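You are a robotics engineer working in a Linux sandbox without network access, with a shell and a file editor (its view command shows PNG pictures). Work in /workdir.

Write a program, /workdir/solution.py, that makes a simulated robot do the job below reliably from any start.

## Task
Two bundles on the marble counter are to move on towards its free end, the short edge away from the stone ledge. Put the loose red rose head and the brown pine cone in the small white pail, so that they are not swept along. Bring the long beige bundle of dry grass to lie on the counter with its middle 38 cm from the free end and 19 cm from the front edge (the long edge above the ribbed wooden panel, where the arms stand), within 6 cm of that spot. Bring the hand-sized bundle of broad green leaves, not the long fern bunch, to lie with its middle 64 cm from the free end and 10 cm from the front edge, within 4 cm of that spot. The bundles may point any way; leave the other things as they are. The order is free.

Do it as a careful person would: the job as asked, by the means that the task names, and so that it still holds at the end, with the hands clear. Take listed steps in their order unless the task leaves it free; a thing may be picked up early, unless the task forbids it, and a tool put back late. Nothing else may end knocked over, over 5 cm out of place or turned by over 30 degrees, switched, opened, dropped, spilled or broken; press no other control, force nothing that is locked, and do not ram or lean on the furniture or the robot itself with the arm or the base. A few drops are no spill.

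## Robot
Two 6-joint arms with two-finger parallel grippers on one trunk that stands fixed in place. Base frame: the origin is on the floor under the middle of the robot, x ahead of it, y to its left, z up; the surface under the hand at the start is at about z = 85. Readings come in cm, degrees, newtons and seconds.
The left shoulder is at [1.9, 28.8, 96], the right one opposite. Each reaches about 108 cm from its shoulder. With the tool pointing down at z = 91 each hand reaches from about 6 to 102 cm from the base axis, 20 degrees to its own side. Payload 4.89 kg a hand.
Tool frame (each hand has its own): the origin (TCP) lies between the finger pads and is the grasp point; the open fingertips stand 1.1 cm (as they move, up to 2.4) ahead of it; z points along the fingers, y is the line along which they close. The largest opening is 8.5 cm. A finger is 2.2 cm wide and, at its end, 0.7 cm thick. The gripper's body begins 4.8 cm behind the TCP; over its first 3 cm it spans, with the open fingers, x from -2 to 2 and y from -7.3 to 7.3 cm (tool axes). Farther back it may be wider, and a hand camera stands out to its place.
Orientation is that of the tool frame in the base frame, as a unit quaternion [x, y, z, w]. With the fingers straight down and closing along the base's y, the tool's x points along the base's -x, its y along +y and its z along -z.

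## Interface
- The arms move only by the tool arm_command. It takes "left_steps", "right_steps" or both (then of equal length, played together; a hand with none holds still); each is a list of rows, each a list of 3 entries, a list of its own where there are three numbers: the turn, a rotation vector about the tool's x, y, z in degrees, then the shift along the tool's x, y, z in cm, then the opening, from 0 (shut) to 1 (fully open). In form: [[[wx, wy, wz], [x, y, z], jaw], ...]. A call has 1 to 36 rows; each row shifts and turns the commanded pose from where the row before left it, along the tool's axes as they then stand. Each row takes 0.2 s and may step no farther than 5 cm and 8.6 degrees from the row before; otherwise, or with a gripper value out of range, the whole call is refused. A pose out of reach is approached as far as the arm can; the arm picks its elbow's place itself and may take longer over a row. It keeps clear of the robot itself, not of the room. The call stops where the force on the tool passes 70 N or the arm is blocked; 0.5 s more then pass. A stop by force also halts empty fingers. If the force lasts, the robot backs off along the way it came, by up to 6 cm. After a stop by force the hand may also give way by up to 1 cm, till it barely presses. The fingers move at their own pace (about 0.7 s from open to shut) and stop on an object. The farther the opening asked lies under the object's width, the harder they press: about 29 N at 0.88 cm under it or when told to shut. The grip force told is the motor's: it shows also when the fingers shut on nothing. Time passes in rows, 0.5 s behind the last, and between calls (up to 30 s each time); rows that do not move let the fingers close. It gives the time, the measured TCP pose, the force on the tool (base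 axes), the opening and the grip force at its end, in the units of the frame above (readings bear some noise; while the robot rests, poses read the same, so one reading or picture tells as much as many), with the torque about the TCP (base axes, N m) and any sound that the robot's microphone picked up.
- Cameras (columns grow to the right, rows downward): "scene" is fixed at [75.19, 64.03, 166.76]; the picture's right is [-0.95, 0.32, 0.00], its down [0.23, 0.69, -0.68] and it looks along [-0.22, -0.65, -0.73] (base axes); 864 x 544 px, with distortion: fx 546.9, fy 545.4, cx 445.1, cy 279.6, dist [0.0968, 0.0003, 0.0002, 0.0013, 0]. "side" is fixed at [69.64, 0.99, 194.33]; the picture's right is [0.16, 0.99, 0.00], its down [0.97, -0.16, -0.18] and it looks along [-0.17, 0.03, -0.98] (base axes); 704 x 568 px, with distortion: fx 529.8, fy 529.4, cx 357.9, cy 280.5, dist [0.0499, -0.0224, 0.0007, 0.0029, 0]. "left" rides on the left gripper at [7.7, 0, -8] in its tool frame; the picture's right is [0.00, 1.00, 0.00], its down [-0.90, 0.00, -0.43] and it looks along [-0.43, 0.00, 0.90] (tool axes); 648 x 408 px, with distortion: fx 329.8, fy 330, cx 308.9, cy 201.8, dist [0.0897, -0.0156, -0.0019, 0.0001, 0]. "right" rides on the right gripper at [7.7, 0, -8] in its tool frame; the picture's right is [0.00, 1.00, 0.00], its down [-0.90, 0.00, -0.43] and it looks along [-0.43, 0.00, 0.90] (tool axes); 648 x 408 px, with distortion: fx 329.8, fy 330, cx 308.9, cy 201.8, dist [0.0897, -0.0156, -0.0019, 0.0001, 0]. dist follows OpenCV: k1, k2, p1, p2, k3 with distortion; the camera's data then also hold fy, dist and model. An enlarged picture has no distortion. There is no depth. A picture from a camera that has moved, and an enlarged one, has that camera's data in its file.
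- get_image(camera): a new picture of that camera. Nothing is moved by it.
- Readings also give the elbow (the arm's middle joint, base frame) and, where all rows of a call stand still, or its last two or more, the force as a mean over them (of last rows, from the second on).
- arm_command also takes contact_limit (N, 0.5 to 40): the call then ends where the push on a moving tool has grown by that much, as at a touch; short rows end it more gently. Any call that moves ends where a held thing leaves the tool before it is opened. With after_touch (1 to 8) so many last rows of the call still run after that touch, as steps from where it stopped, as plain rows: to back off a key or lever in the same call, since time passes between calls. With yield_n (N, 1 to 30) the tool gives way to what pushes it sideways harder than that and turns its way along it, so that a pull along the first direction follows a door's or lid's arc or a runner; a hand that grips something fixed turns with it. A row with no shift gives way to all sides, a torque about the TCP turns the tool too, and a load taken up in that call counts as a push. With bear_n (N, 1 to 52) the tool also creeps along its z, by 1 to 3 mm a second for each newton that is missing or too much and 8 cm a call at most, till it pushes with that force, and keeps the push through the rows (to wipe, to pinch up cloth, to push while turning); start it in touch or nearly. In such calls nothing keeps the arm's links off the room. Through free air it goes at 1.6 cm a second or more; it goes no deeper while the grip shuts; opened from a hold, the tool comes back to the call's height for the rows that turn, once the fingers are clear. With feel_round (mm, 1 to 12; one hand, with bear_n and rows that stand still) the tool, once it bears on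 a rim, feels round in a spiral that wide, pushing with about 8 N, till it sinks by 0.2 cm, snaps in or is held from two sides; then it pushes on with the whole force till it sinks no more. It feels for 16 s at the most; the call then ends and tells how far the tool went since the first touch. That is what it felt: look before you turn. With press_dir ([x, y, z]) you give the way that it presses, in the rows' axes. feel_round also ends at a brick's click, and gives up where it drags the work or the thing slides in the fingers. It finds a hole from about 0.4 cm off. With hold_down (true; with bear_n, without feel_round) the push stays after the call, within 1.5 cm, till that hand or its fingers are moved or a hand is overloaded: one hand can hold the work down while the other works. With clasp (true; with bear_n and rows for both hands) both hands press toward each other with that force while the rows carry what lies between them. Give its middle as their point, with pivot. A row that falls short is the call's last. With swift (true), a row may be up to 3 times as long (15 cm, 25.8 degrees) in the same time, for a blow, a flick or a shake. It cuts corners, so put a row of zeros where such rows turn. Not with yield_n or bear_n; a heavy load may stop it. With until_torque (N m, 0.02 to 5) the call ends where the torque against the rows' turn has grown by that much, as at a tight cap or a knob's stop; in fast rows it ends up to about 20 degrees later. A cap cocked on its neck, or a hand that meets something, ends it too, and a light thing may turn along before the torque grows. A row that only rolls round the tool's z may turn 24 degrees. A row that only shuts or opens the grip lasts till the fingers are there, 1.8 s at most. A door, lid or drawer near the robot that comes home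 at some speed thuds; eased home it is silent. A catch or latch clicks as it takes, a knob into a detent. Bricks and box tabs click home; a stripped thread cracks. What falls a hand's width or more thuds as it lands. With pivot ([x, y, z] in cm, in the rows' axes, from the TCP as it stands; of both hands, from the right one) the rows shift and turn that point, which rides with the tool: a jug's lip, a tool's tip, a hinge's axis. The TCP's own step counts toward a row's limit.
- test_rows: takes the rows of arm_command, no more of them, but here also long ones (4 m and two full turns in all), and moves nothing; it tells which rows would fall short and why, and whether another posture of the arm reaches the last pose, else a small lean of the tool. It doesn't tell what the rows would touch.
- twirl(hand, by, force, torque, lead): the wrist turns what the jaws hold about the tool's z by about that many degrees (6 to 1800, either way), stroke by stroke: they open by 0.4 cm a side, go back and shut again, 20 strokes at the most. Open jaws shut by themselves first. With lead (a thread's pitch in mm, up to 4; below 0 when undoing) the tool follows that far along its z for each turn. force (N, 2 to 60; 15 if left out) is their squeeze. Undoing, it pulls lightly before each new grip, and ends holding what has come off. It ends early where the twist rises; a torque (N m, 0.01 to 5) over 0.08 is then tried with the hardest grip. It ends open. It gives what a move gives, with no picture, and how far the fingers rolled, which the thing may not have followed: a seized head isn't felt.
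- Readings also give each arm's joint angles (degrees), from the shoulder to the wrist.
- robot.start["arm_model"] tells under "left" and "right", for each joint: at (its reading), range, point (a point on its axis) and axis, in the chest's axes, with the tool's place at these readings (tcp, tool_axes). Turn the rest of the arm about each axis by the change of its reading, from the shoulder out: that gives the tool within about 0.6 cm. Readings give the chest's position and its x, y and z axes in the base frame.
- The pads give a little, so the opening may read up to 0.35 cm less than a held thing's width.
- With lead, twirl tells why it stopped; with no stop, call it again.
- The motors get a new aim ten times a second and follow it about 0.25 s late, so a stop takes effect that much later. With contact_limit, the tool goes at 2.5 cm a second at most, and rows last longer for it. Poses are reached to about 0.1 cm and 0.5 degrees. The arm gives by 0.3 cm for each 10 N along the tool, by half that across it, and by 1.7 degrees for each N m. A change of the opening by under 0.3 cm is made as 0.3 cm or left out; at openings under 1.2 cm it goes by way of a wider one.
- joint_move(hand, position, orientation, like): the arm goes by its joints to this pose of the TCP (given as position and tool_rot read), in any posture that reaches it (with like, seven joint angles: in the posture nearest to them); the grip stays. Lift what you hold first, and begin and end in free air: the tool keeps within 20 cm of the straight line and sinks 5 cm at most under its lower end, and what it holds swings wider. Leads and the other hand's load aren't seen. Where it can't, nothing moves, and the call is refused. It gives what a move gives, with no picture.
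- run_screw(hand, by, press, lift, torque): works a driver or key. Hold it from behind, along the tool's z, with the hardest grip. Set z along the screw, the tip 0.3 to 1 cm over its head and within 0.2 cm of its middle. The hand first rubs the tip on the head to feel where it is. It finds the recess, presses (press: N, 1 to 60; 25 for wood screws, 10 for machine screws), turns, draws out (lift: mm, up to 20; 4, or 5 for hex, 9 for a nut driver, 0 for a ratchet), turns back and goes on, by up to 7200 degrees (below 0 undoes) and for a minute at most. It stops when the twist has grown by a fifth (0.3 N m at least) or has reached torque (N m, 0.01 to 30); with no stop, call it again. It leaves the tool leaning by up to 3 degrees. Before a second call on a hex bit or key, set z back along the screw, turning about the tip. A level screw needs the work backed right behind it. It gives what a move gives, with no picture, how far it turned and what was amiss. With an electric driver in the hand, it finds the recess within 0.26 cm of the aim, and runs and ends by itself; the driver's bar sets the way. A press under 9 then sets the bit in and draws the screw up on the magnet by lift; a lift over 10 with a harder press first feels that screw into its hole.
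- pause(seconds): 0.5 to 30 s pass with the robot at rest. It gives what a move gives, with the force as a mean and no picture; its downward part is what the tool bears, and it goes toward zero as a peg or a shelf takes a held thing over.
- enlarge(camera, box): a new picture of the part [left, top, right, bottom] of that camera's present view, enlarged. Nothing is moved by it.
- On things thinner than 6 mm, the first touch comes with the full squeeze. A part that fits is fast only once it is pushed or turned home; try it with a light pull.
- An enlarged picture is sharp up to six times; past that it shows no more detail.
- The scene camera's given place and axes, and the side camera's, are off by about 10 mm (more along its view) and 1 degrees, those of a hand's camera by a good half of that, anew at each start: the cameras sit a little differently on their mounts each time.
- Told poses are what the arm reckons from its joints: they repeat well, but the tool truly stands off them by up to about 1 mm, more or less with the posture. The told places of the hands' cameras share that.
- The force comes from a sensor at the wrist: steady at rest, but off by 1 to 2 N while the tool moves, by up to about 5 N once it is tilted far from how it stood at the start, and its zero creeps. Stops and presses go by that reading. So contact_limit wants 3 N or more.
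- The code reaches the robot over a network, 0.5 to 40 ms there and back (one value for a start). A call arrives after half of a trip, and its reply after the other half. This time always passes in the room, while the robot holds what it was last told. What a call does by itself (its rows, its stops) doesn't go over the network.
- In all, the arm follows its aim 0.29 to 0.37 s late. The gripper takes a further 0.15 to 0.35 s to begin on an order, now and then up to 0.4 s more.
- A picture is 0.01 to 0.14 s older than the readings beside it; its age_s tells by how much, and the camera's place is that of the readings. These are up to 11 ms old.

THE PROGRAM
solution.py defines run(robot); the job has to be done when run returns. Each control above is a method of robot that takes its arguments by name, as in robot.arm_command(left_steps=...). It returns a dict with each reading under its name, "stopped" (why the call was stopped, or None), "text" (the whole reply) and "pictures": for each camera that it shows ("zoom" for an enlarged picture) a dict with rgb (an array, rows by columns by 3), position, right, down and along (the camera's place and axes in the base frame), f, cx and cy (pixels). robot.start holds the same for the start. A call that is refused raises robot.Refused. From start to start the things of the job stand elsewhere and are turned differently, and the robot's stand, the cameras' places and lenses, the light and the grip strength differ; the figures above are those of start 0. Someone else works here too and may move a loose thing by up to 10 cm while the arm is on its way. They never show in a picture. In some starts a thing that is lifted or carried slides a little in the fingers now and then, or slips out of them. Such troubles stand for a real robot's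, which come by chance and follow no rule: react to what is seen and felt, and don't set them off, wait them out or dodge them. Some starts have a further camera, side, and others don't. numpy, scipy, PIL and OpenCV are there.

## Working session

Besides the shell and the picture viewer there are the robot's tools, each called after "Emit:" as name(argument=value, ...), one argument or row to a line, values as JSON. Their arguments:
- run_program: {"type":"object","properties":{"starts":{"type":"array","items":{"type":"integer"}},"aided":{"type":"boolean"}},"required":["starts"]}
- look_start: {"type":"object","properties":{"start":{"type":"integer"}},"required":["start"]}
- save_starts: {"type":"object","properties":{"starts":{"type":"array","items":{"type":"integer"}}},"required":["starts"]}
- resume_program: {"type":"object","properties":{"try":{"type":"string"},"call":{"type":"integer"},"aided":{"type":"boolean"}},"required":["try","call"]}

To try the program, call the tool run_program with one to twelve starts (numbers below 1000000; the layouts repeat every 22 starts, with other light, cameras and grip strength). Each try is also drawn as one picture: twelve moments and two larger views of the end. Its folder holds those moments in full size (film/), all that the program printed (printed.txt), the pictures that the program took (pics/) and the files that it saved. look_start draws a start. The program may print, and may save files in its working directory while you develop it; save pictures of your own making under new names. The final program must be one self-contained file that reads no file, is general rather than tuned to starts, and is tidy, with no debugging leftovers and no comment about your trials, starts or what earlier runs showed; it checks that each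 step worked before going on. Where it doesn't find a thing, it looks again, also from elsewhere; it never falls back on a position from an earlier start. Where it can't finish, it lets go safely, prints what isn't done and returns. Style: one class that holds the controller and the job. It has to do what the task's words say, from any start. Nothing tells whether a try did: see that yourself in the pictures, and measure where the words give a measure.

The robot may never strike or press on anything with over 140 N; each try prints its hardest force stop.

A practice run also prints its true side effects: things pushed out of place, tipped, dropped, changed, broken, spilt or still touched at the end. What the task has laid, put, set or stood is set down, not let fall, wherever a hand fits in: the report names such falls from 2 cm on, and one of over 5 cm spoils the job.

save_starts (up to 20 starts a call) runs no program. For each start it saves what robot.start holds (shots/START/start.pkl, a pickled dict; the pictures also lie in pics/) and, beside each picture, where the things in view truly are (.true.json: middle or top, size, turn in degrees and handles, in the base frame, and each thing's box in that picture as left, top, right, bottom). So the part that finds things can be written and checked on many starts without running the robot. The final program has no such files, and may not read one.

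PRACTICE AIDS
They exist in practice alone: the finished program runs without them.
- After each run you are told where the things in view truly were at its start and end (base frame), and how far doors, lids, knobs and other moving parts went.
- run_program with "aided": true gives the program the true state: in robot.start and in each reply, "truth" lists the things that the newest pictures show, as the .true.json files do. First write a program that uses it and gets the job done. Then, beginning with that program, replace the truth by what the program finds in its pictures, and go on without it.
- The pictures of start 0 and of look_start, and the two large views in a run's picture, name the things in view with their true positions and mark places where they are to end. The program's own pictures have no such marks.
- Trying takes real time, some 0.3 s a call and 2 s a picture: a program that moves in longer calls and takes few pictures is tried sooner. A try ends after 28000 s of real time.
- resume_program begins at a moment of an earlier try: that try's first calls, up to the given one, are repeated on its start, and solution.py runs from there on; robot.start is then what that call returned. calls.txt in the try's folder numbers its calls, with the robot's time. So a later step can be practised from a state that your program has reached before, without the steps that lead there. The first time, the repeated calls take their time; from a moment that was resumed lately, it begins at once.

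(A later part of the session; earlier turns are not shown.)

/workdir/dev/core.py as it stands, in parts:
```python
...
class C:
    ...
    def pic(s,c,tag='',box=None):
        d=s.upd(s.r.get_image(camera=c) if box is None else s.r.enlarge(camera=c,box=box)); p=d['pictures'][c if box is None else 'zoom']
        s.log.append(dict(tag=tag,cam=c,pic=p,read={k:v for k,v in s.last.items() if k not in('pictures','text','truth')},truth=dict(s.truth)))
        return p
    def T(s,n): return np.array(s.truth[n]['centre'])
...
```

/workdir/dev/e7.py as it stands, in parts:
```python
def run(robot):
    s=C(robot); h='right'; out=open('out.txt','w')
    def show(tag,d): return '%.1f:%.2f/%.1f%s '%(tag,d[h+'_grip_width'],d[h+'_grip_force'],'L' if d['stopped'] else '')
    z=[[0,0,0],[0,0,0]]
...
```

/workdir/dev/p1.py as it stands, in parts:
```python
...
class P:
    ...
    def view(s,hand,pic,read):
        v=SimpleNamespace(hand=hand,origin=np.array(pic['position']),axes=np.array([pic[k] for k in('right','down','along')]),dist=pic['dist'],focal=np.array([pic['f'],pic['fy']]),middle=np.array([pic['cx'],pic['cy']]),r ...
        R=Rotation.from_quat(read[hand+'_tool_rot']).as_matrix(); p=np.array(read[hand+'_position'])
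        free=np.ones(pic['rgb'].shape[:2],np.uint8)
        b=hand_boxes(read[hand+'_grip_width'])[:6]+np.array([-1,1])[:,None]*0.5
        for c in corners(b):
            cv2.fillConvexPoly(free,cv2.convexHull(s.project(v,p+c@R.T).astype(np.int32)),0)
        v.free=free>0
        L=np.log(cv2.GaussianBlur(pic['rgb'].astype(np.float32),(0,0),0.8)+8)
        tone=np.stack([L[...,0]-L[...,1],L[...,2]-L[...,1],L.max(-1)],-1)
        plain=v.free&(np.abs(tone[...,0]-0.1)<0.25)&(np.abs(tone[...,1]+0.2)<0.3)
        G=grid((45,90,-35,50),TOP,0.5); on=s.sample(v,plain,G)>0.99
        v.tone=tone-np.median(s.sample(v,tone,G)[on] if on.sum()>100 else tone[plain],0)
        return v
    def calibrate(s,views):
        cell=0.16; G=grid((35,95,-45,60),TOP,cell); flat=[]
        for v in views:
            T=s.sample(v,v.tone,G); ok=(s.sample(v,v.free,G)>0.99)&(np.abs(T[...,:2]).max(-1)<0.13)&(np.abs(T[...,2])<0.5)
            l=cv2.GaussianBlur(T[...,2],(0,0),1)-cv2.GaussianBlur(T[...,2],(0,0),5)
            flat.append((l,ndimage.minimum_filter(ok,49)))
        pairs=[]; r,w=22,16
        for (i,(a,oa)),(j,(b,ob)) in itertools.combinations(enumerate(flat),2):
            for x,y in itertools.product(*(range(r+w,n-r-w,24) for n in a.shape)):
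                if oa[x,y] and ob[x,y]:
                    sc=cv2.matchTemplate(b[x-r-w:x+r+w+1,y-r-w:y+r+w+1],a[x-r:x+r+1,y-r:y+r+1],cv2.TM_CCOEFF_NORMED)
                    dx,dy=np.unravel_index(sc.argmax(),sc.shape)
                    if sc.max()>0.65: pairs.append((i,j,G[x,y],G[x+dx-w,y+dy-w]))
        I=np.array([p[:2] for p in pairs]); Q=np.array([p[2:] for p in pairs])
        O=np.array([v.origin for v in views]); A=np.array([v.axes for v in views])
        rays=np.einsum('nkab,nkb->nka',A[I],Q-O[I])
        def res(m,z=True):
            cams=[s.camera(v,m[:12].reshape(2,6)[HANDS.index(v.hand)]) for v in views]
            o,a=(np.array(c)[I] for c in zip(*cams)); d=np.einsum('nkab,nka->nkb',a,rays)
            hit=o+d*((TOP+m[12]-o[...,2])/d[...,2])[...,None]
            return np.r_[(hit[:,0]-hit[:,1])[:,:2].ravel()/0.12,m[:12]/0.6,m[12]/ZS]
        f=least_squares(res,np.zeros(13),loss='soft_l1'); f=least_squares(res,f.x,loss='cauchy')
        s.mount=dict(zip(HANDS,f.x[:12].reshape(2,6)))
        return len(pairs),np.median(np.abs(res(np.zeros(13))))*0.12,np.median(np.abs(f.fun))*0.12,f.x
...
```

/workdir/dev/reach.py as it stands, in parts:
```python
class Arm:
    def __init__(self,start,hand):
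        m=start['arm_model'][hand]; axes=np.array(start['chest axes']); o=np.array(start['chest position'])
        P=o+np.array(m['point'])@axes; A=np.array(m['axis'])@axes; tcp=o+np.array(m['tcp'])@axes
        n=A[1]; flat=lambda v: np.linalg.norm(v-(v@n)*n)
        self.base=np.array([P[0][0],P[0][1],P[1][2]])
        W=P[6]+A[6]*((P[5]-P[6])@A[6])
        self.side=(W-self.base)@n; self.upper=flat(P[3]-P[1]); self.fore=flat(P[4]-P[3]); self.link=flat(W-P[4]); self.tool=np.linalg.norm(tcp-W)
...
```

View /workdir/dev/t.png

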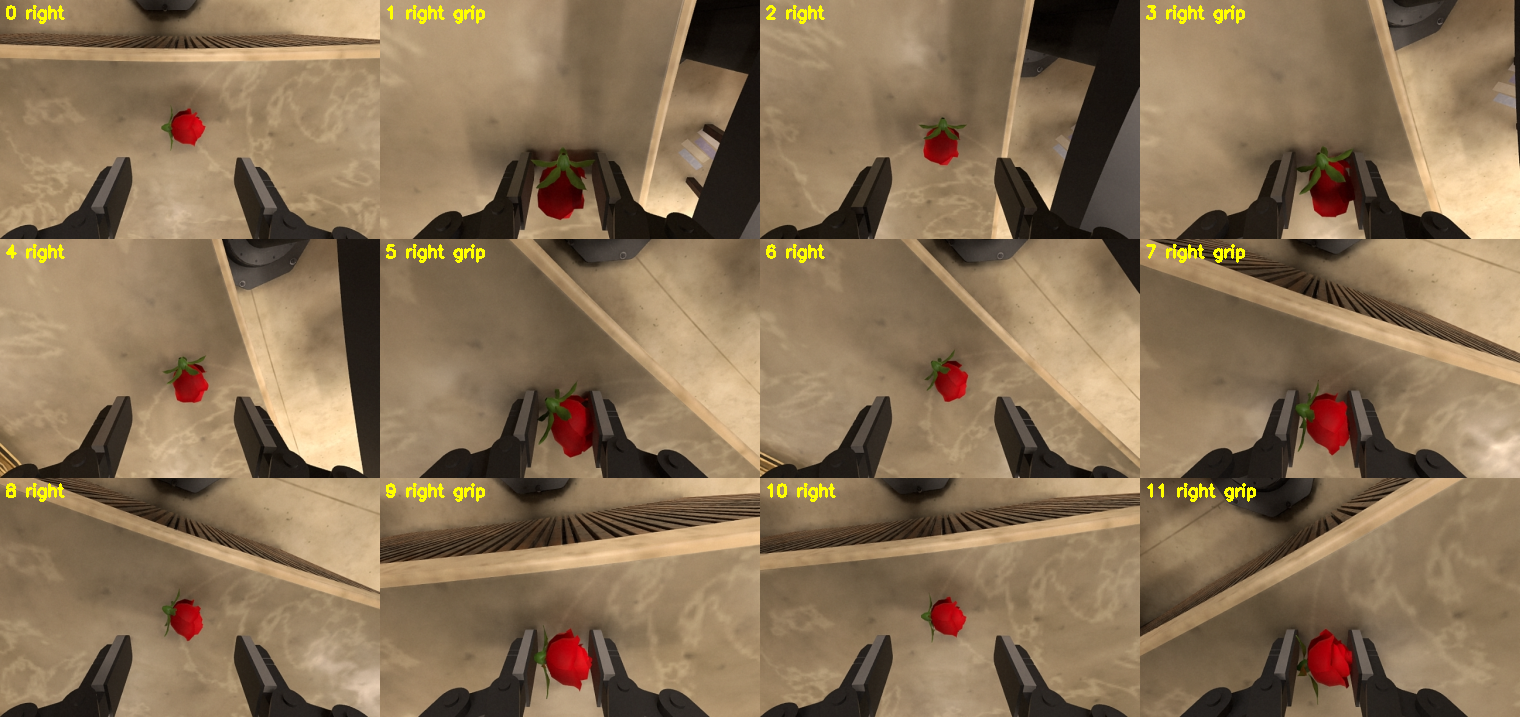

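```bash
cd /workdir; cat > dev/main.py <<'E'
"""Puts the rose head and the pine cone in the pail, then moves the two bundles on.

Lengths are in cm and angles in degrees, in the base frame. A pose is
[x, y, z, yaw, lean_x, lean_y]: the place of the TCP, the turn of the downward tool
about the vertical, and how far its tip then leans towards x and towards y.
"""
import itertools
from types import SimpleNamespace

import cv2
import numpy as np
from scipy import ndimage
from scipy.optimize import least_squares
from scipy.spatial import cKDTree
from scipy.spatial.transform import Rotation

HANDS = ("left", "right")
TOP = 85.0          # height of the counter
OPEN = 8.5          # largest opening of a gripper
HOVER = 7.0         # length of the last, gentle approach
CELL = 0.25         # grain of the charts of the counter
TRIES = 8

PAIL_HEIGHT, PAIL_MOUTH, PAIL_RIM, PAIL_FOOT = 15.0, 5.65, 6.8, 5.2
# Height of the middle, full height, and least and greatest area seen from above.
THINGS = {
    "cone": SimpleNamespace(middle=2.2, height=5.6, area=(6, 40)),
    "rose": SimpleNamespace(middle=1.7, height=3.5, area=(3, 25)),
    "grass": SimpleNamespace(middle=2.3, height=5.0, area=(150, 600)),
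    "leaves": SimpleNamespace(middle=1.7, height=3.5, area=(40, 130)),
}
# Distance from the free end, distance from the front edge, and tolerance.
GOALS = {"grass": (38, 19, 6), "leaves": (64, 10, 4)}

PARK = {"left": [40, 45, 120, 0, 0, 0], "right": [40, -35, 120, 0, 0, 0]}
SURVEY = [
    {"left": [38, 25, 128, 0, 0, 0], "right": [38, -20, 128, 0, 0, 0]},
    {"left": [52, 34, 126, 0, -6, 0], "right": [52, -12, 126, 0, -6, 0]},
    {"left": [55, 38, 120, 70, 0, 0], "right": [62, -20, 122, 50, 8, 0]},
    {"left": [68, 18, 122, 0, 8, 0], "right": [68, -22, 122, 0, 8, 0]},
    {"left": [64, 22, 122, -60, 8, 0], "right": [54, -24, 120, -40, 0, 0]},
]


def rotation(vector):
    return cv2.Rodrigues(np.radians(np.array(vector, float)))[0]


def unit(angle):
    return np.array([np.cos(np.radians(angle)), np.sin(np.radians(angle))])


def bearing(vector):
    return np.degrees(np.arctan2(vector[1], vector[0]))


def wrap(angle):
    return (angle + 180) % 360 - 180


def attitude(pose):
    """The tool's axes at a pose, as columns."""
    return rotation([pose[5], -pose[4], 0]) @ rotation([0, 0, pose[3]]) @ np.diag([-1, 1, -1])


def backed(pose, distance=HOVER):
    """The pose that lies farther back along the tool."""
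    return pose - np.r_[distance * attitude(pose)[:, 2], 0, 0, 0]


def waypoints(path, step):
    """The path, cut into pieces that the arm can take in one row each."""
    poses = [np.array(path[0], float)]
    for start, end in zip(path, path[1:]):
        change = np.subtract(end, start)
        count = max(np.linalg.norm(change[:3]) / step, np.linalg.norm(change[3:]) / 7.5)
        poses += list(np.linspace(start, end, int(count) + 2)[1:])
    return poses


def hand_boxes(opening):
    """The gripper as boxes in the tool frame: fingers and palm first, then the body."""
    half = opening / 2
    tip = 2.4 - 1.3 * (opening / OPEN) ** 2.6
    finger = [[-1.1, half, tip - 3.8, 1.1, half + 1.1, tip],
              [-1.4, half, -5.0, 1.4, half + 3.0, tip - 3.8],
              [-2.0, 0.0, -9.7, 2.0, max(6.7, half + 3.0), -4.8]]
    mirrored = [[x0, -y1, z0, x1, -y0, z1] for x0, y0, z0, x1, y1, z1 in finger]
    body = [[-3.7, -3.7, -19.5, 3.7, 3.7, -9.0], [-5.3, -1.6, -11.8, 9.3, 1.6, -7.5],
            [-5.0, -5.0, -30.0, 5.0, 5.0, -19.5]]
    return np.array(finger + mirrored + body).reshape(-1, 2, 3)


def corners(boxes):
    return np.array([list(itertools.product(*box.T)) for box in boxes])


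def grid(xs, ys, z):
    x, y = np.meshgrid(xs, ys, indexing="ij")
    return np.stack([x, y, np.full(x.shape, float(z))], -1)


def ring(centre, radius, z, count=48):
    flat = centre[:2] + radius * unit(np.arange(count) * 360 / count).T
    return np.c_[flat, np.full(count, z)]


def colours(tone):
    """Sorts pixels by log red/green, log blue/green and log brightness against the marble."""
    red, blue, light = np.moveaxis(tone, -1, 0)
    return {
        "marble": (abs(red) < 0.1) & (abs(blue) < 0.1),
        "cone": (red > 0.11) & (red < 0.65) & (blue < 0.08) & (light < -0.3),
        "rose": red > 0.7,
        "grass": (red > -0.03) & (red < 0.2) & (blue < -0.11) & (light > -0.3),
        "leaves": (red < -0.2) & (blue < 0) & (blue > 1.4 * red),
        "calyx": (red < -0.05) & (blue < -0.1),
        "lining": (red > 0.45) & (blue > 0.28 * red - 0.1),
        "cone in pail": (red > 0.11) & (red < 0.65) & (blue < -0.1),
        "rose in pail": (red > 1.3) & (blue < 0.28 * red - 0.13),
        "bystander": (red < -0.1) | ((blue > 0.12) & (red < 0.1)),
    }


class Florist:
    """The controller and the job. A step that fails raises RuntimeError and is tried anew."""

    def __init__(self, robot):
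        self.robot = robot
        self.state = robot.start
        self.arms = {hand: self.read_arm(hand) for hand in HANDS}
        self.jaw = {hand: OPEN for hand in HANDS}
        self.mount = {hand: np.zeros(6) for hand in HANDS}
        self.edges = None
        self.pail = None
        self.things = {}
        self.bystanders = np.zeros((0, 3))
        self.taken_from = {}
        self.failed_grips = []

    # ---- Arms ----

    def read_arm(self, hand):
        """The arm's base and link lengths, from the robot's own model."""
        model = self.state["arm_model"][hand]
        chest, origin = np.array(self.state["chest axes"]), np.array(self.state["chest position"])
        points, axes = origin + np.array(model["point"]) @ chest, np.array(model["axis"]) @ chest
        base = np.r_[points[0][:2], points[1][2]]
        wrist = points[6] + axes[6] * ((points[5] - points[6]) @ axes[6])
        upper, fore, link = (np.linalg.norm(np.cross(span, axes[1])) for span in
                             (points[3] - points[1], points[4] - points[3], wrist - points[4]))
        return SimpleNamespace(base=base, side=(wrist - base) @ axes[1], upper=upper, fore=fore, link=link,
                               tool=np.linalg.norm(origin + np.array(model["tcp"]) @ chest - wrist))

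    def heading(self, hand, point):
        """The way that the arm points when its wrist is over a point."""
        arm = self.arms[hand]
        span = point[:2] - arm.base[:2]
        return bearing(span) - np.degrees(np.arcsin(np.clip(arm.side / np.linalg.norm(span), -1, 1)))

    def joints(self, hand, pose):
        """The wrist's two joints and the end of the forearm."""
        arm, axis = self.arms[hand], attitude(pose)[:, 2]
        wrist = pose[:3] - arm.tool * axis
        across = np.r_[unit(self.heading(hand, wrist) + 90), 0]
        ahead = np.cross(axis, across)
        joint = wrist - arm.link * ahead / np.linalg.norm(ahead)
        return np.array([wrist, joint, joint - arm.side * across])

    def stretch(self, hand, pose):
        arm = self.arms[hand]
        return np.linalg.norm(self.joints(hand, pose)[2] - arm.base) / (arm.upper + arm.fore)

    def links(self, hand, pose):
        """Points along the wrist and the forearm."""
        arm, joints = self.arms[hand], self.joints(hand, pose)
        elbow = (arm.base + joints[2]) / 2
        elbow[2] += 0.6 * arm.fore * np.sqrt(max(0, 1 - self.stretch(hand, pose) ** 2))
        return np.vstack([np.linspace(a, b, 5) for a, b in zip(joints, [*joints[1:], elbow])])

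    def within_reach(self, hand, pose, offset=(0, 0, 0), headroom=0):
        """Leans the tool outwards until the point `offset` of its frame reaches the pose's place."""
        outward = unit(self.heading(hand, pose))
        for lean in range(0, 56, 2):
            leant = pose + np.r_[0, 0, 0, 0, lean * outward]
            leant[:3] -= attitude(leant) @ offset
            if self.stretch(hand, leant + [0, 0, headroom, 0, 0, 0]) < 0.98:
                return leant
        return None

    def postures(self, hand, point, offset=(0, 0, 0), leans=((0, 0),), headroom=0):
        """Poses of all yaws that bring the point `offset` of the tool frame to a point."""
        heading = self.heading(hand, point)
        for turn, lean in itertools.product(range(-150, 151, 10), leans):
            pose = self.within_reach(hand, np.r_[point, heading + turn, lean], offset, headroom)
            if pose is not None:
                yield pose

    def effort(self, hand, pose):
        """A mild price on leaning the tool and on twisting the wrist."""
        return 0.02 * np.hypot(*pose[4:]) + 0.002 * abs(pose[3] - self.heading(hand, pose))

    def handiest(self, *points):
        return min(HANDS, key=lambda hand: sum(
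            np.linalg.norm(point[:2] - self.arms[hand].base[:2]) ** 4 for point in points))

    def pose(self, hand):
        position = np.array(self.state[hand + "_position"])
        axes = Rotation.from_quat(self.state[hand + "_tool_rot"]).as_matrix()
        lean = unit(bearing(axes[:, 2])) * np.degrees(np.arccos(np.clip(-axes[2, 2], -1, 1)))
        yaw = bearing(-rotation([lean[1], -lean[0], 0]).T @ axes[:, 0])
        heading = self.heading(hand, position)
        return np.r_[position, heading + wrap(yaw - heading), lean]

    # ---- Motion ----

    def command(self, rows, **limits):
        """Plays the rows of one or both hands; returns why they stopped, or None."""
        for first in range(0, max(map(len, rows.values())), 36):
            steps = {hand + "_steps": part[first:first + 36] for hand, part in rows.items()}
            self.state = self.robot.arm_command(**steps, **limits)
            if self.state["stopped"]:
                break
        return self.state["stopped"]

    def rows(self, hand, poses):
        return [[Rotation.from_matrix(attitude(a).T @ attitude(b)).as_rotvec(degrees=True).tolist(),
                 (attitude(a).T @ (b - a)[:3]).tolist(), self.jaw[hand] / OPEN]
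                for a, b in zip(poses, poses[1:])]

    def move(self, hand, path, step=4.5, **limits):
        """Follows a path and insists on reaching its end."""
        stopped = self.command({hand: self.rows(hand, waypoints([self.pose(hand), *path], step))}, **limits)
        if stopped and "left the tool" in stopped:
            self.taken_from.pop(hand, None)
            raise RuntimeError("it slipped out of the fingers")
        if np.linalg.norm(self.pose(hand)[:3] - path[-1][:3]) > 1.0:
            raise RuntimeError(f"the {hand} hand stopped short: {stopped}")

    def move_both(self, goals):
        count = max(len(waypoints([self.pose(hand), goals[hand]], 4.5)) for hand in HANDS)
        stopped = self.command({hand: self.rows(hand, np.linspace(self.pose(hand), goals[hand], count))
                                for hand in HANDS})
        if stopped:
            raise RuntimeError(f"the hands stopped short: {stopped}")

    def set_jaw(self, hand, opening):
        self.jaw[hand] = float(min(opening, OPEN))
        return self.command({hand: [[[0, 0, 0], [0, 0, 0], self.jaw[hand] / OPEN]]})

    def squeeze(self, hand, widths, force):
        """Closes step by step until the grip is that firm."""
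        for width in widths:
            self.set_jaw(hand, width)
            if self.state[hand + "_grip_force"] >= force:
                return
        raise RuntimeError("the fingers closed on nothing")

    def squeeze_gently(self, hand):
        """Closes by millimetres, each from a wider opening, until the fingers just bear."""
        for width in np.arange(4.3, 2.6, -0.1):
            self.set_jaw(hand, width + 0.45)
            touched = self.set_jaw(hand, width)
            if touched or self.state[hand + "_grip_force"] >= 1.1:
                return
        raise RuntimeError("the fingers closed on nothing")

    def let_go(self, hand, slack):
        """Opens a little and draws back along the tool."""
        self.taken_from.pop(hand, None)
        self.set_jaw(hand, self.state[hand + "_grip_width"] + slack)
        self.move(hand, [backed(self.pose(hand))], step=2)

    # ---- Keeping clear ----

    def obstacles(self, spare=None):
        """Points of what must not be touched, and of the loose things but the one to spare."""
        firm, loose = [self.bystanders], [np.zeros((0, 3))]
        if self.pail is not None:
            firm += [ring(self.pail, np.interp(z, [0, 8], [PAIL_FOOT, PAIL_RIM]), TOP + z)
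                     for z in np.linspace(0, PAIL_HEIGHT, 11)]
            firm.append(ring(self.pail, PAIL_MOUTH, TOP + PAIL_HEIGHT))
        for name, thing in self.things.items():
            if name != spare:
                flat = np.unique(thing.outline.round(), axis=0)
                loose += [np.c_[flat, np.full(len(flat), TOP + z)]
                          for z in np.linspace(1.5, THINGS[name].height, 3)]
        points = np.vstack(firm + loose)
        give = np.repeat([0, 0.8], [sum(map(len, firm)), sum(map(len, loose))])
        return SimpleNamespace(points=points, give=give, tree=cKDTree(points))

    def clearance(self, hand, pose, opening, obstacles):
        """The least gap between the obstacles and the hand, wrist and forearm."""
        boxes = hand_boxes(opening)
        near = obstacles.tree.query_ball_point(backed(pose, 12)[:3], 22)
        local = (obstacles.points[near] - pose[:3]) @ attitude(pose)
        outside = np.maximum(abs(local[:, None] - boxes.mean(1)) - np.ptp(boxes, axis=1) / 2, 0)
        gaps = np.linalg.norm(outside, axis=-1).min(1) + obstacles.give[near]
        return gaps.min(initial=obstacles.tree.query(self.links(hand, pose))[0].min() - 6)

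    def choose(self, hand, options, obstacles, room=2.0):
        """The cheapest of (cost, path, opening) options, with a price on tight ones."""
        best, lowest = None, np.inf
        for cost, path, opening in sorted(options, key=lambda option: option[0]):
            if cost >= lowest:
                break
            gap = min(self.clearance(hand, pose, opening, obstacles) for pose in waypoints(path[::-1], 3))
            cost += 6 * max(0, 1 - gap / room) ** 2
            if gap > 0.4 and cost < lowest:
                best, lowest = (path[-1], opening), cost
        if best is None:
            raise RuntimeError(f"there is no room for the {hand} hand")
        return best

    def travel(self, hand, goal, step=4.5, spare=None):
        """Goes to a pose by the lowest route that keeps clear of everything."""
        start, goal, obstacles = self.pose(hand), np.array(goal, float), self.obstacles(spare)
        best, lowest = [goal], np.inf
        for height in TOP + np.arange(0, 31, 5):
            raised = [self.within_reach(hand, np.r_[pose[:2], height, pose[3:]])
                      for pose in (start, goal) if pose[2] < height]
            if any(pose is None for pose in raised):
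                continue
            gaps = np.array([self.clearance(hand, pose, self.jaw[hand], obstacles)
                             for pose in waypoints([start, *raised, goal], 3)])
            cost = np.sum(np.maximum(0, 3.5 - gaps) ** 2) + 0.02 * (height - TOP)
            if cost < lowest:
                best, lowest = [*raised, goal], cost
            if gaps.min() > 3.5:
                break
        self.move(hand, best, step)

    def park(self, hand):
        if np.linalg.norm(self.pose(hand) - PARK[hand]) > 2:
            self.travel(hand, PARK[hand])
        if self.jaw[hand] < OPEN:
            self.set_jaw(hand, OPEN)

    def take_turn(self, hand):
        """Gets the other hand out of this one's way."""
        self.park(HANDS[1 - HANDS.index(hand)])
        return hand

    # ---- Cameras ----

    def camera(self, view, mount=None):
        """The camera's place and axes (as rows), corrected for how it sits on its mount."""
        mount = self.mount[view.hand] if mount is None else mount
        return view.origin + mount[:3] @ view.axes, rotation(mount[3:]) @ view.axes

    def project(self, view, points):
        origin, axes = self.camera(view)
        local = (points - origin) @ axes.T
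        x, y = (local[..., i] / np.maximum(local[..., 2], 0.1) for i in (0, 1))
        square = np.minimum(x * x + y * y, 1.6)
        k1, k2, p1, p2 = view.dist[:4]
        gain = 1 + k1 * square + k2 * square ** 2 + 2 * np.clip(p1 * y + p2 * x, -0.01, 0.01)
        pixels = np.stack([x * gain + p2 * square, y * gain + p1 * square], -1) * view.focal + view.middle
        return pixels.clip(-2e4, 2e4).astype(np.float32)

    def sample(self, view, image, points):
        """The image's values at a grid of points; zero outside the picture."""
        return cv2.remap(image.astype(np.float32), self.project(view, points), None, cv2.INTER_LINEAR)

    def silhouette(self, view, *hulls):
        """The pixels that convex bodies cover."""
        mask = np.zeros(view.tone.shape[:2], np.uint8)
        for points in hulls:
            cv2.fillConvexPoly(mask, cv2.convexHull(self.project(view, points).astype(np.int32)), 1)
        return mask > 0

    def mask_fingers(self, view):
        view.free = ~ndimage.maximum_filter(self.silhouette(view, *view.fingers), 13)

    def look(self, hand):
        """A picture from a hand's camera, with its pixels sorted by colour."""
        picture = self.robot.get_image(camera=hand)["pictures"][hand]
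        pose = self.pose(hand)
        logs = np.log(cv2.GaussianBlur(picture["rgb"].astype(np.float32), (0, 0), 0.8) + 8)
        view = SimpleNamespace(
            hand=hand, origin=np.array(picture["position"]), dist=picture["dist"],
            axes=np.array([picture[key] for key in ("right", "down", "along")]),
            focal=np.array([picture["f"], picture["fy"]]), middle=np.array([picture["cx"], picture["cy"]]),
            fingers=pose[:3] + corners(hand_boxes(self.state[hand + "_grip_width"])[:6]) @ attitude(pose).T,
            tone=np.stack([logs[..., 0] - logs[..., 1], logs[..., 2] - logs[..., 1], logs.max(-1)], -1))
        self.mask_fingers(view)
        plain = view.free & (abs(view.tone[..., 0] - 0.1) < 0.25) & (abs(view.tone[..., 1] + 0.2) < 0.3)
        counter = grid(np.arange(42, 100, 0.5), np.arange(-40, 52, 0.5), TOP)
        marble = self.sample(view, view.tone, counter)[self.sample(view, plain, counter) > 0.99]
        view.tone -= np.median(marble if len(marble) > 100 else view.tone[plain], axis=0)
        view.colours = colours(view.tone)
        return view

    def look_at(self, hand, point, offset):
        """Looks at a point from as nearly above as the arm allows, past whatever stands near."""
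        obstacles, options = self.obstacles(), []
        for pose in self.postures(hand, point, offset):
            sight = pose[:3] + attitude(pose) @ [7.7, 0, -8] - point
            sight /= np.linalg.norm(sight)
            blocked = max(0, 3 - obstacles.tree.query(point + np.arange(8, 20)[:, None] * sight)[0].min())
            swing = abs(pose[3] - self.pose(hand)[3])
            options.append((20 * (1 - sight[2]) + blocked + 0.005 * swing + self.effort(hand, pose),
                            [pose], self.jaw[hand]))
        self.travel(hand, self.choose(hand, options, obstacles, room=4)[0])
        return self.look(hand)

    def calibrate(self, views):
        """Finds how the cameras sit on their mounts by matching the marble's veins between views."""
        cells = grid(np.arange(35, 95, 0.16), np.arange(-45, 60, 0.16), TOP)
        patch, slack, charts, matches = 22, 16, [], []
        for view in views:
            light = self.sample(view, view.tone[..., 2], cells)
            plain = self.sample(view, view.free & view.colours["marble"], cells) > 0.5
            charts.append((cv2.GaussianBlur(light, (0, 0), 1) - cv2.GaussianBlur(light, (0, 0), 5),
                           ndimage.minimum_filter(plain & (abs(light) < 0.5), 2 * patch + 5)))
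        wide = patch + slack
        for pair in itertools.combinations(range(len(views)), 2):
            (first, first_plain), (second, second_plain) = (charts[i] for i in pair)
            for x, y in itertools.product(*(range(wide, size - wide, 24) for size in first.shape)):
                if first_plain[x, y] and second_plain[x, y]:
                    score = cv2.matchTemplate(second[x - wide:x + wide + 1, y - wide:y + wide + 1],
                                              first[x - patch:x + patch + 1, y - patch:y + patch + 1],
                                              cv2.TM_CCOEFF_NORMED)
                    dx, dy = np.unravel_index(score.argmax(), score.shape)
                    if score.max() > 0.65:
                        matches.append((pair, (cells[x, y], cells[x + dx - slack, y + dy - slack])))
        if len(matches) < 30:
            raise RuntimeError("too little of the marble is in view")
        pairs, places = map(np.array, zip(*matches))

        def cameras(mounts):
            placed = [self.camera(view, mounts[HANDS.index(view.hand)]) for view in views]
            return (np.array(part)[pairs] for part in zip(*placed))

        origins, axes = cameras([self.mount[hand] for hand in HANDS])
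        rays = np.einsum("nkab,nkb->nka", axes, places - origins)

        def mismatch(mounts):
            origin, turned = cameras(mounts.reshape(2, 6))
            ways = np.einsum("nkab,nka->nkb", turned, rays)
            hits = origin + ways * (TOP - origin[..., 2:]) / ways[..., 2:]
            return np.r_[(hits[:, 0] - hits[:, 1])[:, :2].ravel() / 0.12, mounts / 0.6]

        rough = least_squares(mismatch, np.zeros(12), loss="soft_l1").x
        self.mount = dict(zip(HANDS, least_squares(mismatch, rough, loss="cauchy").x.reshape(2, 6)))
        for view in views:
            self.mask_fingers(view)

    # ---- Finding things ----

    def find_edge(self, views, outward, distances, span):
        """The line where the marble gives way to something lighter, as [inward normal, offset]."""
        outward, along = np.array(outward), np.abs(outward[::-1])
        distances, span = np.arange(*distances, 0.15), np.arange(*span)
        cells = grid(distances, span, TOP)
        cells[..., :2] = cells[..., :2] @ [outward, along]
        light = np.ma.array([self.sample(view, view.tone[..., 2], cells) for view in views],
                            mask=[self.sample(view, view.free, cells) < 0.99 for view in views])
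        rise = np.ma.median(light[:, 4:] - light[:, :-4], axis=0).filled(0)
        rows, columns = np.indices(rise.shape)
        lines = []
        for slope in np.arange(-0.2, 0.2, 0.004):
            sheared = ndimage.map_coordinates(rise, [rows + slope * span / 0.15, columns], order=1)
            score = np.percentile(sheared, 35, axis=1)
            lines.append((score.max(), slope, distances[score.argmax() + 2]))
        score, slope, distance = max(lines)
        if score < 0.08:
            raise RuntimeError("an edge of the counter is not in view")
        return np.r_[slope * along - outward, -distance] / np.hypot(1, slope)

    def on_counter(self, measures):
        """The places with these (from the free end, from the front edge) measures."""
        return (measures + self.edges[:, 2]) @ np.linalg.inv(self.edges[:, :2]).T

    def chart(self, height, cell=CELL):
        """A grid over the counter at some height above it."""
        cells = grid(np.arange(-3, 110, cell), np.arange(-1, 72, cell), TOP + height)
        cells[..., :2] = self.on_counter(cells[..., :2])
        return cells

    def find_pail(self, views):
        """Finds the circle where the pail's crimson lining meets its white rim."""
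        cells = self.chart(PAIL_HEIGHT)
        votes = sum(self.sample(view, view.free * (2.0 * view.colours["lining"] - 1), cells) for view in views)
        seen = sum(self.sample(view, view.free, cells) for view in views)
        radius = np.hypot(*np.mgrid[-28:29, -28:29]) * CELL - PAIL_MOUTH
        inner, outer = (radius > -0.9) & (radius <= 0), (radius > 0) & (radius < 0.9)
        score = cv2.filter2D(votes / np.maximum(seen, 1), -1, inner / inner.sum() - outer / outer.sum())
        if score.max() < 0.7:
            return False
        self.pail = cells.reshape(-1, 3)[score.argmax()]
        return True

    def unhidden(self, view):
        """The pixels that neither the fingers nor the pail cover."""
        if self.pail is None:
            return view.free
        body = np.vstack([ring(self.pail, PAIL_FOOT, TOP), ring(self.pail, PAIL_RIM, TOP + PAIL_HEIGHT)])
        return view.free & ~self.silhouette(view, body)

    def votes(self, views, colour, cells):
        """For each cell, how many views show the colour there and how many bare marble."""
        shown = [self.unhidden(view) for view in views]
        return (sum(self.sample(view, mask & view.colours[kind], cells) for view, mask in zip(views, shown))
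                for kind in (colour, "marble"))

    def patches(self, views, name, height):
        """The patches of a thing's colour and size on a level, those best seen first."""
        cells = self.chart(height)
        coloured, bare = self.votes(views, name, cells)
        mask = ndimage.binary_fill_holes(ndimage.binary_closing(coloured > np.maximum(0.5, 1.2 * bare)))
        labels, _ = ndimage.label(ndimage.binary_opening(mask, iterations=2))
        areas = np.bincount(labels.ravel()) * CELL ** 2
        least, most = THINGS[name].area
        found = [labels == label for label in np.flatnonzero((areas > least) & (areas < most)) if label]
        return [cells[patch][:, :2] for patch in sorted(found, key=lambda patch: -coloured[patch].sum())]

    def describe(self, outline, height):
        """A thing from its outline: its middle, its long axis and its length."""
        mean = outline.mean(0)
        axis = np.linalg.eigh(np.cov(outline.T))[1][:, 1]
        ends = np.percentile((outline - mean) @ axis, [0.2, 99.8])
        return SimpleNamespace(outline=outline, middle=np.r_[mean + ends.mean() * axis, TOP + height],
                               axis=axis, length=np.ptp(ends))

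    def find_things(self, views, names):
        for name in names:
            height = THINGS[name].middle
            found = [self.describe(outline, height) for outline in self.patches(views, name, height)]
            found = [thing for thing in found if (thing.length > 60 if name == "grass" else thing.length < 17)]
            self.things.pop(name, None)
            if found:
                self.things[name] = found[0]

    def find_bystanders(self, views):
        """Carves the other things on the counter out of their silhouettes."""
        layers = np.array([self.chart(height, 1.0) for height in np.arange(1.5, 24, 1.5)])
        coloured, bare = self.votes(views, "bystander", np.vstack(layers))
        solid = ((coloured > 1.5) & (bare < 0.6)).reshape(layers.shape[:3])
        solid = np.logical_and.accumulate(ndimage.binary_closing(np.pad(solid, 1), iterations=1)[1:-1, 1:-1, 1:-1])
        points = layers[solid & ~ndimage.binary_erosion(solid)]
        for thing in self.things.values():
            points = points[cKDTree(thing.outline).query(points[:, :2])[0] > 2]
        self.bystanders = points

    def survey(self, stations, shift=0):
        for hand in HANDS:
            if self.pose(hand)[2] < TOP + 33 or self.jaw[hand] < OPEN:
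                self.park(hand)
        views = []
        for station in stations:
            self.move_both({hand: np.add(station[hand], [-shift, shift, 0, 3 * shift, 0, 0]) for hand in HANDS})
            views += [self.look(hand) for hand in HANDS]
        return views

    def find_counter(self, shift):
        """Calibrates the cameras and finds the counter's edges and all that is on it."""
        views = self.survey(SURVEY, shift)
        self.calibrate(views)
        self.edges = np.array([self.find_edge(views, (0, 1), (35, 85), (44, 88)),
                               self.find_edge(views, (-1, 0), (-55, -15), (-35, 45))])
        self.take_stock(THINGS, views)

    def take_stock(self, names, views=None):
        """Finds the pail and the named things; for any that is missing, looks from straight above too."""
        views = views or self.survey(SURVEY)
        found = self.find_pail(views)
        self.find_things(views, names)
        self.find_bystanders(views)
        for measures in itertools.product((90, 68, 46, 22), (14, 36, 56)):
            if found and all(name in self.things for name in names):
                break
            point = np.r_[self.on_counter(measures), TOP]
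            views.append(self.look_at(self.take_turn(self.handiest(point)), point, (0, 0, 30)))
            found = self.find_pail(views)
            self.find_things(views, names)

    def sighting(self, view, name, near):
        """The thing's outline in one view, on the level of the point that it should be near."""
        outlines = self.patches([view], name, near[2] - TOP)
        outline = min(outlines, key=lambda patch: np.linalg.norm(patch.mean(0) - near[:2]), default=None)
        if outline is None or np.linalg.norm(outline.mean(0) - near[:2]) > 15:
            raise RuntimeError("it is no longer where it was seen")
        return outline

    def inspect(self, hand, name):
        """Measures a small thing from two sides; returns the views."""
        near = self.things[name].middle
        views = [self.look_at(hand, near, (0, side, 24)) for side in (-4, 4)]
        origins = np.array([self.camera(view)[0] for view in views])
        rays = np.array([np.r_[self.sighting(view, name, near).mean(0), near[2]] for view in views]) - origins
        lengths = np.linalg.lstsq((rays * [[1], [-1]]).T, origins[1] - origins[0], rcond=None)[0]
        ends = origins + lengths[:, None] * rays
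        middle = ends.mean(0)
        if np.linalg.norm(ends[0] - ends[1]) > 0.7 or not TOP < middle[2] < TOP + 9:
            raise RuntimeError("it moved while it was measured")
        outline = np.vstack([self.sighting(view, name, middle) for view in views])
        self.things[name] = self.describe(outline, middle[2] - TOP)
        self.things[name].middle = middle
        return views

    def shows(self, view, name, points):
        """The share of the visible ones among these points that has the thing's colour."""
        coloured, seen = (self.sample(view, mask, points[None]).sum()
                          for mask in (view.free & view.colours[name], view.free))
        return coloured / max(seen, 1)

    def in_pail(self, name, side=0):
        """Looks into the pail for a thing."""
        if self.pail is None:
            raise RuntimeError("the pail has not been found")
        view = self.look_at(self.take_turn(self.handiest(self.pail)), self.pail, (2, side, 12))
        if not self.find_pail([view]):
            raise RuntimeError("the pail is no longer where it was seen")
        mouth = self.silhouette(view, ring(self.pail, PAIL_MOUTH - 0.4, self.pail[2]))
        mask = ndimage.binary_opening(view.colours[name + " in pail"] & mouth & view.free, iterations=2)
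        area = self.sample(view, mask, self.chart(2.5)).sum() * CELL ** 2
        return area > 0.6 * THINGS[name].area[0]

    # ---- Steps of the job ----

    def clear_of_counter(self, pose, opening):
        """The pose, raised so that the fingers pass just over the counter as they close."""
        widths = np.linspace(3, opening, 4)
        lowest = min((corners(hand_boxes(width)) @ attitude(pose)[2]).min() for width in widths)
        return np.r_[pose[:2], max(pose[2], TOP + 0.25 - lowest), pose[3:]]

    def approach(self, hand, name, pose, opening):
        """Hovers over a pose, sees that the thing still lies as it did, and goes down gently."""
        self.set_jaw(hand, opening)
        self.travel(hand, backed(pose))
        thing = self.things[name]
        outline = np.c_[thing.outline, np.full(len(thing.outline), thing.middle[2])]
        if self.shows(self.look(hand), name, outline) < 0.65:
            raise RuntimeError("it has moved")
        self.move(hand, [pose], step=0.5, contact_limit=4)

    def misfit(self, name, views):
        """The price of closing along a direction: along the rose's axis is best, and across the cone's."""
        thing = self.things[name]
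        if name == "cone":
            return lambda way: 8 * np.std(thing.outline @ way)
        cells = self.chart(thing.middle[2] - TOP)
        green, _ = self.votes(views, "calyx", cells)
        offsets = cells[..., :2] - thing.middle[:2]
        green *= np.linalg.norm(offsets, axis=-1) < 3.2
        calyx = np.tensordot(green, offsets) / (green.sum() + 5)
        return lambda way: 2 * abs(way[0] * calyx[1] - way[1] * calyx[0])

    def pick_up(self, hand, name):
        misfit = self.misfit(name, self.inspect(hand, name))
        middle = self.things[name].middle
        point = np.r_[middle[:2], middle[2] if middle[2] > TOP + 3.6 else TOP + 2.2]
        leans = [(0, 0)] + [size * unit(way) for size in (14, 28) for way in range(0, 360, 60)]
        options = []
        for pose, opening in itertools.product(self.postures(hand, point, leans=leans, headroom=HOVER),
                                               (OPEN, 7.2, 6.0)):
            grip = self.clear_of_counter(pose, opening)
            repeats = sum(np.linalg.norm(old[:2] - grip[:2]) < 2 and abs(wrap(2 * (old[3] - grip[3]))) < 30
                          for old in self.failed_grips)
            cost = (self.effort(hand, grip) + misfit(unit(grip[3] + 90)) + 2 * (grip[2] - point[2])
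                    + 0.3 * (OPEN - opening) + repeats)
            options.append((cost, [backed(grip), grip], opening))
        grip, opening = self.choose(hand, options, self.obstacles(name))
        self.failed_grips.append(grip)
        self.approach(hand, name, grip, opening)
        if self.shows(self.look(hand), name, ring(middle, 0.8, middle[2])) < 0.5:
            raise RuntimeError("it is not between the fingers")
        if name == "rose":
            self.squeeze_gently(hand)
        else:
            self.squeeze(hand, np.arange(4.6, 2.0, -0.4), 22)
        self.failed_grips.pop()
        self.taken_from[hand] = grip
        del self.things[name]
        self.move(hand, [backed(grip, 2)], step=1)

    def plan_release(self, hand):
        """The lowest pose in the pail's mouth at which the fingers can still open a little."""
        opening, yaw, options = self.state[hand + "_grip_width"] + 1, self.pose(hand)[3], []
        for depth in np.arange(-1, 5, 0.5):
            for pose in self.postures(hand, self.pail - [0, 0, depth], headroom=HOVER):
                cost = self.effort(hand, pose) + 0.004 * abs(pose[3] - yaw) - 0.5 * depth
                options.append((cost, [backed(pose), pose], opening))
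        return self.choose(hand, options, self.obstacles(), room=1.2)[0]

    def put_in_pail(self, hand, name):
        for _ in range(4):
            aim, release = self.pail, self.plan_release(hand)
            self.travel(hand, backed(release, 10), step=3)
            view = self.look(hand)
            held = self.pose(hand)[:3] + ring(np.zeros(2), 0.8, 0.5) @ attitude(self.pose(hand)).T
            if self.shows(view, name, held) < 0.3:
                self.taken_from.pop(hand)
                raise RuntimeError("it is no longer in the fingers")
            if not (self.find_pail([view]) or self.find_pail([self.look_at(hand, aim, (0, 0, 22))])):
                break
            if np.linalg.norm(self.pail - aim) < 0.8:
                release[:3] += self.pail - aim
                self.move(hand, [backed(release, HOVER), release], step=0.5, contact_limit=4)
                self.let_go(hand, 1.0)
                self.set_jaw(hand, OPEN)
                return
        raise RuntimeError("the pail is no longer where it was seen")

    def stow(self, name):
        """Takes a small thing from the counter and puts it in the pail."""
        if name not in self.things or self.pail is None:
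            raise RuntimeError("it or the pail has not been found")
        hand = self.take_turn(self.handiest(self.things[name].middle, self.pail))
        self.pick_up(hand, name)
        self.put_in_pail(hand, name)

    def goal(self, name):
        return self.on_counter(GOALS[name][:2])

    def error(self, name):
        """How far a bundle lies from its goal."""
        if name not in self.things:
            return np.inf
        return np.linalg.norm(self.things[name].middle[:2] - self.goal(name))

    def plan_swing(self):
        """The turn with which the grass passes everything and leaves room for the leaves."""
        grass, goal = self.things["grass"], self.goal("grass")
        obstacles, body = self.obstacles("grass"), grass.outline[::20] - grass.middle[:2]

        def price(swing):
            sweep = np.array([body @ rotation([0, 0, share * swing])[:2, :2].T + (1 - share) * grass.middle[:2]
                              + share * goal for share in np.linspace(0.2, 1, 5)])
            gaps, nearest = obstacles.tree.query(np.insert(sweep, 2, TOP + 2, axis=-1))
            crowding = np.maximum(0, 3 - gaps - 2 * obstacles.give[nearest]).max(1).sum()
            room = np.linalg.norm(sweep[-1] - self.goal("leaves"), axis=1).min()
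            return 0.05 * abs(swing) + crowding + max(0, 9 - room)

        return min(range(-40, 41, 2), key=price)

    def slide_grass(self):
        """Takes the grass near its middle and slides it over the counter to its goal."""
        grass, goal, swing = self.things["grass"], self.goal("grass"), self.plan_swing()
        hand = self.take_turn(self.handiest(grass.middle, goal))
        places = (grass.outline - grass.middle[:2]) @ grass.axis

        def carried(grip):
            arm = rotation([0, 0, swing])[:2, :2] @ (grip[:2] - grass.middle[:2])
            return np.r_[goal + arm, grip[2] + 0.2, grip[3] + swing, 0, 0]

        options = []
        for place, flip, opening in itertools.product(range(-12, 13, 3), (0, 180), (OPEN, 7.5)):
            point = grass.outline[abs(places - place) < 2].mean(0)
            heading = self.heading(hand, point)
            turn = wrap(bearing(grass.axis) + flip - heading)
            grip = self.clear_of_counter(np.r_[point, TOP + 2.6, heading + turn, 0, 0], opening)
            if max(abs(turn), abs(carried(grip)[3] - self.heading(hand, carried(grip)))) < 160:
                cost = self.effort(hand, grip) + 0.1 * abs(place) + 0.3 * (OPEN - opening)
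                options.append((cost, [backed(grip), grip], opening))
        grip, opening = self.choose(hand, options, self.obstacles("grass"))
        self.approach(hand, "grass", grip, opening)
        self.squeeze(hand, np.arange(6.6, 2.0, -0.4), 10)
        self.move(hand, [grip + [0, 0, 0.2, 0, 0, 0], carried(grip)], step=0.5, contact_limit=15)
        self.let_go(hand, 2.5)

    def push_leaves(self):
        """Pushes the leaves towards their goal with two parted fingers."""
        goal = self.goal("leaves")
        hand = self.take_turn(self.handiest(self.things["leaves"].middle, goal))
        self.inspect(hand, "leaves")
        leaves, options = self.things["leaves"], []
        body, errand = leaves.outline - leaves.middle[:2], goal - leaves.middle[:2]
        for skew, flip, opening, gap in itertools.product((0, -20, 20, -40, 40, -60, 60), (0, 180),
                                                          (5.0, 3.5), (2.0, 0.8)):
            course = bearing(errand) + skew
            rear = (body @ unit(course))[abs(body @ unit(course + 90)) < opening / 2 + 1.1].min()
            point = leaves.middle[:2] + (rear - 1.1 - gap) * unit(course)
            heading = self.heading(hand, point)
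            turn = wrap(course + flip - heading)
            start = self.clear_of_counter(np.r_[point, TOP + 2.5, heading + turn, 0, 0], opening)
            if abs(turn) < 155:
                cost = self.effort(hand, start) + 0.05 * abs(skew) - 0.3 * opening - 0.3 * gap
                options.append((cost, [backed(start), start], opening))
        start, opening = self.choose(hand, options, self.obstacles("leaves"))
        way = unit(start[3]) * np.sign(unit(start[3]) @ errand)
        rear = np.mean([(body @ way)[abs(body @ unit(start[3] + 90) - side * (opening + 1) / 2) < 0.8].min(initial=0)
                        for side in (-1, 1)])
        stroke = (goal - start[:2]) @ way + rear - 1.1
        end = start + np.r_[stroke * way, 0, 0, 0, 0]
        self.approach(hand, "leaves", start, opening)
        self.move(hand, [end], step=0.5, contact_limit=12)
        self.move(hand, [end - np.r_[1.5 * way, 0, 0, 0, 0], backed(end - np.r_[1.5 * way, 0, 0, 0, 0])], step=1.5)

    # ---- The job ----

    def recover(self):
        """Sets down what a hand still holds, lets go and draws back."""
        for hand in HANDS:
            origin = self.taken_from.pop(hand, None)
            if origin is not None:
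                self.travel(hand, backed(origin), step=3)
                self.command({hand: self.rows(hand, waypoints([self.pose(hand), origin], 0.5))}, contact_limit=4)
            if self.pose(hand)[2] < TOP + PAIL_HEIGHT + 3:
                self.let_go(hand, 1.0)
            self.park(hand)

    def attempt(self, step, *arguments):
        """Runs a step; if it fails, says why and makes the hands safe."""
        try:
            return step(*arguments)
        except (RuntimeError, self.robot.Refused) as trouble:
            print(" ".join([step.__name__, *(word for word in arguments if isinstance(word, str))]) + ":", trouble)
        try:
            self.recover()
        except (RuntimeError, self.robot.Refused) as trouble:
            print("recover:", trouble)
        return None

    def fill_pail(self, name):
        for count in range(TRIES):
            self.attempt(self.stow, name)
            if self.attempt(self.in_pail, name, (0, 3, -3)[count % 3]):
                self.things.pop(name, None)
                return True
            self.attempt(self.take_stock, [name, *(other for other in self.things if other != name)])
        return False

    def move_bundles(self):
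        """Moves and measures the bundles until both lie well within their tolerances."""
        steps, tries = {"grass": self.slide_grass, "leaves": self.push_leaves}, dict.fromkeys(GOALS, 0)
        while True:
            self.attempt(self.take_stock, list(GOALS))
            astray = [name for name, (_, _, tolerance) in GOALS.items()
                      if self.error(name) > 0.4 * tolerance and tries[name] < TRIES]
            if not astray:
                return
            name = min(astray, key=tries.get)
            tries[name] += 1
            if name in self.things:
                self.attempt(steps[name])

    def work(self):
        for shift in (0, 5, -5):
            if self.edges is None:
                self.attempt(self.find_counter, shift)
        if self.edges is None:
            print("Not done: the counter's edges were not found, so nothing was moved.")
            return
        undone = [f"the {name} is not in the pail" for name in ("cone", "rose") if not self.fill_pail(name)]
        self.move_bundles()
        self.attempt(self.recover)
        undone += [f"the bundle of {name} is not at its place" for name, (_, _, tolerance) in GOALS.items()
                   if self.error(name) > tolerance]
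        print("Not done: " + "; ".join(undone) + "." if undone else "Done.")


def run(robot):
    Florist(robot).work()
E
cat > dev/off.py <<'E'
import sys,pickle,glob,time; sys.path.insert(0,'dev')
from main import *
np.set_printoptions(precision=2,suppress=True,linewidth=200)
class Fake:
    Refused=ValueError
    def __init__(s,start): s.start=start
    def get_image(s,camera): return {'pictures':{camera:s.pic}}
def load(f):
    V=pickle.load(open(f,'rb')); r=Fake(pickle.load(open('shots/0/start.pkl','rb'))); s=Florist(r)
    def look(w):
        s.state=w['read']; r.pic=w['pic']; return s.look(w['cam'])
    return V,s,look
NAMES={'cone':'pine cone','rose':'rose head','grass':'dry grass bundle','leaves':'bundle of washed leaves'}
if __name__=='__main__':
  ims=[]
  for f in sorted(glob.glob('runs/007_*/views.pkl')):
    V,s,look=load(f); t=time.time(); views=[look(w) for w in V[:8]]
    s.survey=lambda *a: views; s.look_at=lambda *a: views[0]; s.take_turn=lambda h:h
    s.find_counter(0); T=V[7]['truth']; top=T['marble counter']['top']
    print(f[5:16],'goal',s.goal('grass')-[top[0]+5,top[1]+13],'pail',s.pail[:2]-T['dye pail']['centre'][:2],*[f"{n} {th.middle[:2]-T[NAMES[n]]['centre'][:2]} {len(th.outline)/16:.0f} {th.length:.1f}" for n,th in s.things.items()],len(s.bystanders),round(time.time()-t,1),s.plan_swing())
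    im=np.zeros((85*4,130*4,3),np.uint8); O=s.obstacles()
    for p in O.points[np.argsort(O.points[:,2])]:
        c=cv2.applyColorMap(np.uint8([[(p[2]-85)*11]]),cv2.COLORMAP_JET)[0,0].tolist(); x,y=int((p[1]+62)*4),int((p[0]-27)*4); cv2.rectangle(im,(x-2,y-2),(x+2,y+2),c,-1)
    ims.append(im)
  cv2.imwrite('dev/t.png',np.vstack([np.hstack(ims[i:i+2]) for i in range(0,8,2)]))
E
python3 dev/off.py
```

```text
007_start10 goal [ 0.55 -0.25] pail [-0.3   0.12] cone [0.02 0.02] 20 5.6 rose [0.02 0.37] 8 3.4 grass [0.22 0.46] 299 69.3 leaves [-0.15  0.07] 74 11.3 2083 3.3 12
007_start13 goal [ 0.59 -0.12] pail [-0.1  -0.36] cone [0.19 0.07] 22 6.8 rose [-0.17  0.36] 8 3.2 grass [0.08 0.28] 327 69.6 leaves [-0.23  0.1 ] 74 11.3 2127 2.5 14
007_start16 goal [ 0.65 -0.  ] pail [ 0.25 -0.6 ] cone [ 0.28 -0.11] 20 5.8 rose [0.19 0.42] 9 3.6 grass [0.33 0.38] 325 69.6 leaves [ 0.46 -0.33] 77 11.4 1789 1.9 14
007_start18 goal [ 0.35 -0.02] pail [ 0.2  -0.39] cone [-0.34  0.01] 18 5.4 rose [-0.53  0.03] 8 3.5 grass [0.06 0.32] 326 69.6 leaves [ 0.05 -0.14] 75 11.4 2031 2.1 12
007_start3/ goal [0.35 0.11] pail [0.2 0.3] cone [-0.1  -0.13] 21 6.1 rose [0.13 0.34] 8 3.3 grass [0.06 0.37] 330 70.0 leaves [-0.32 -0.02] 74 11.4 1813 2.9 14
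007_start5/ goal [ 0.49 -0.05] pail [-0.22  0.25] cone [-0.42  0.18] 18 4.9 rose [-0.4 -0.1] 8 3.0 grass [0.12 0.33] 314 69.6 leaves [-0.21 -0.05] 74 11.4 2085 2.2 14
007_start7/ goal [ 0.45 -0.  ] pail [-0.15 -0.6 ] cone [-0.1  -0.03] 20 6.0 rose [-0.34 -0.35] 9 3.5 grass [-1.21 -0.68] 312 69.0 leaves [ 0.17 -0.25] 78 11.3 1559 2.3 10
007_start8/ goal [ 0.65 -0.05] pail [0.55 0.1 ] cone [ 0.31 -0.11] 20 6.6 rose [-0.03  0.23] 9 3.5 grass [0.3  0.26] 334 70.1 leaves [-0.01 -0.19] 74 11.4 1977 2.2 12
```

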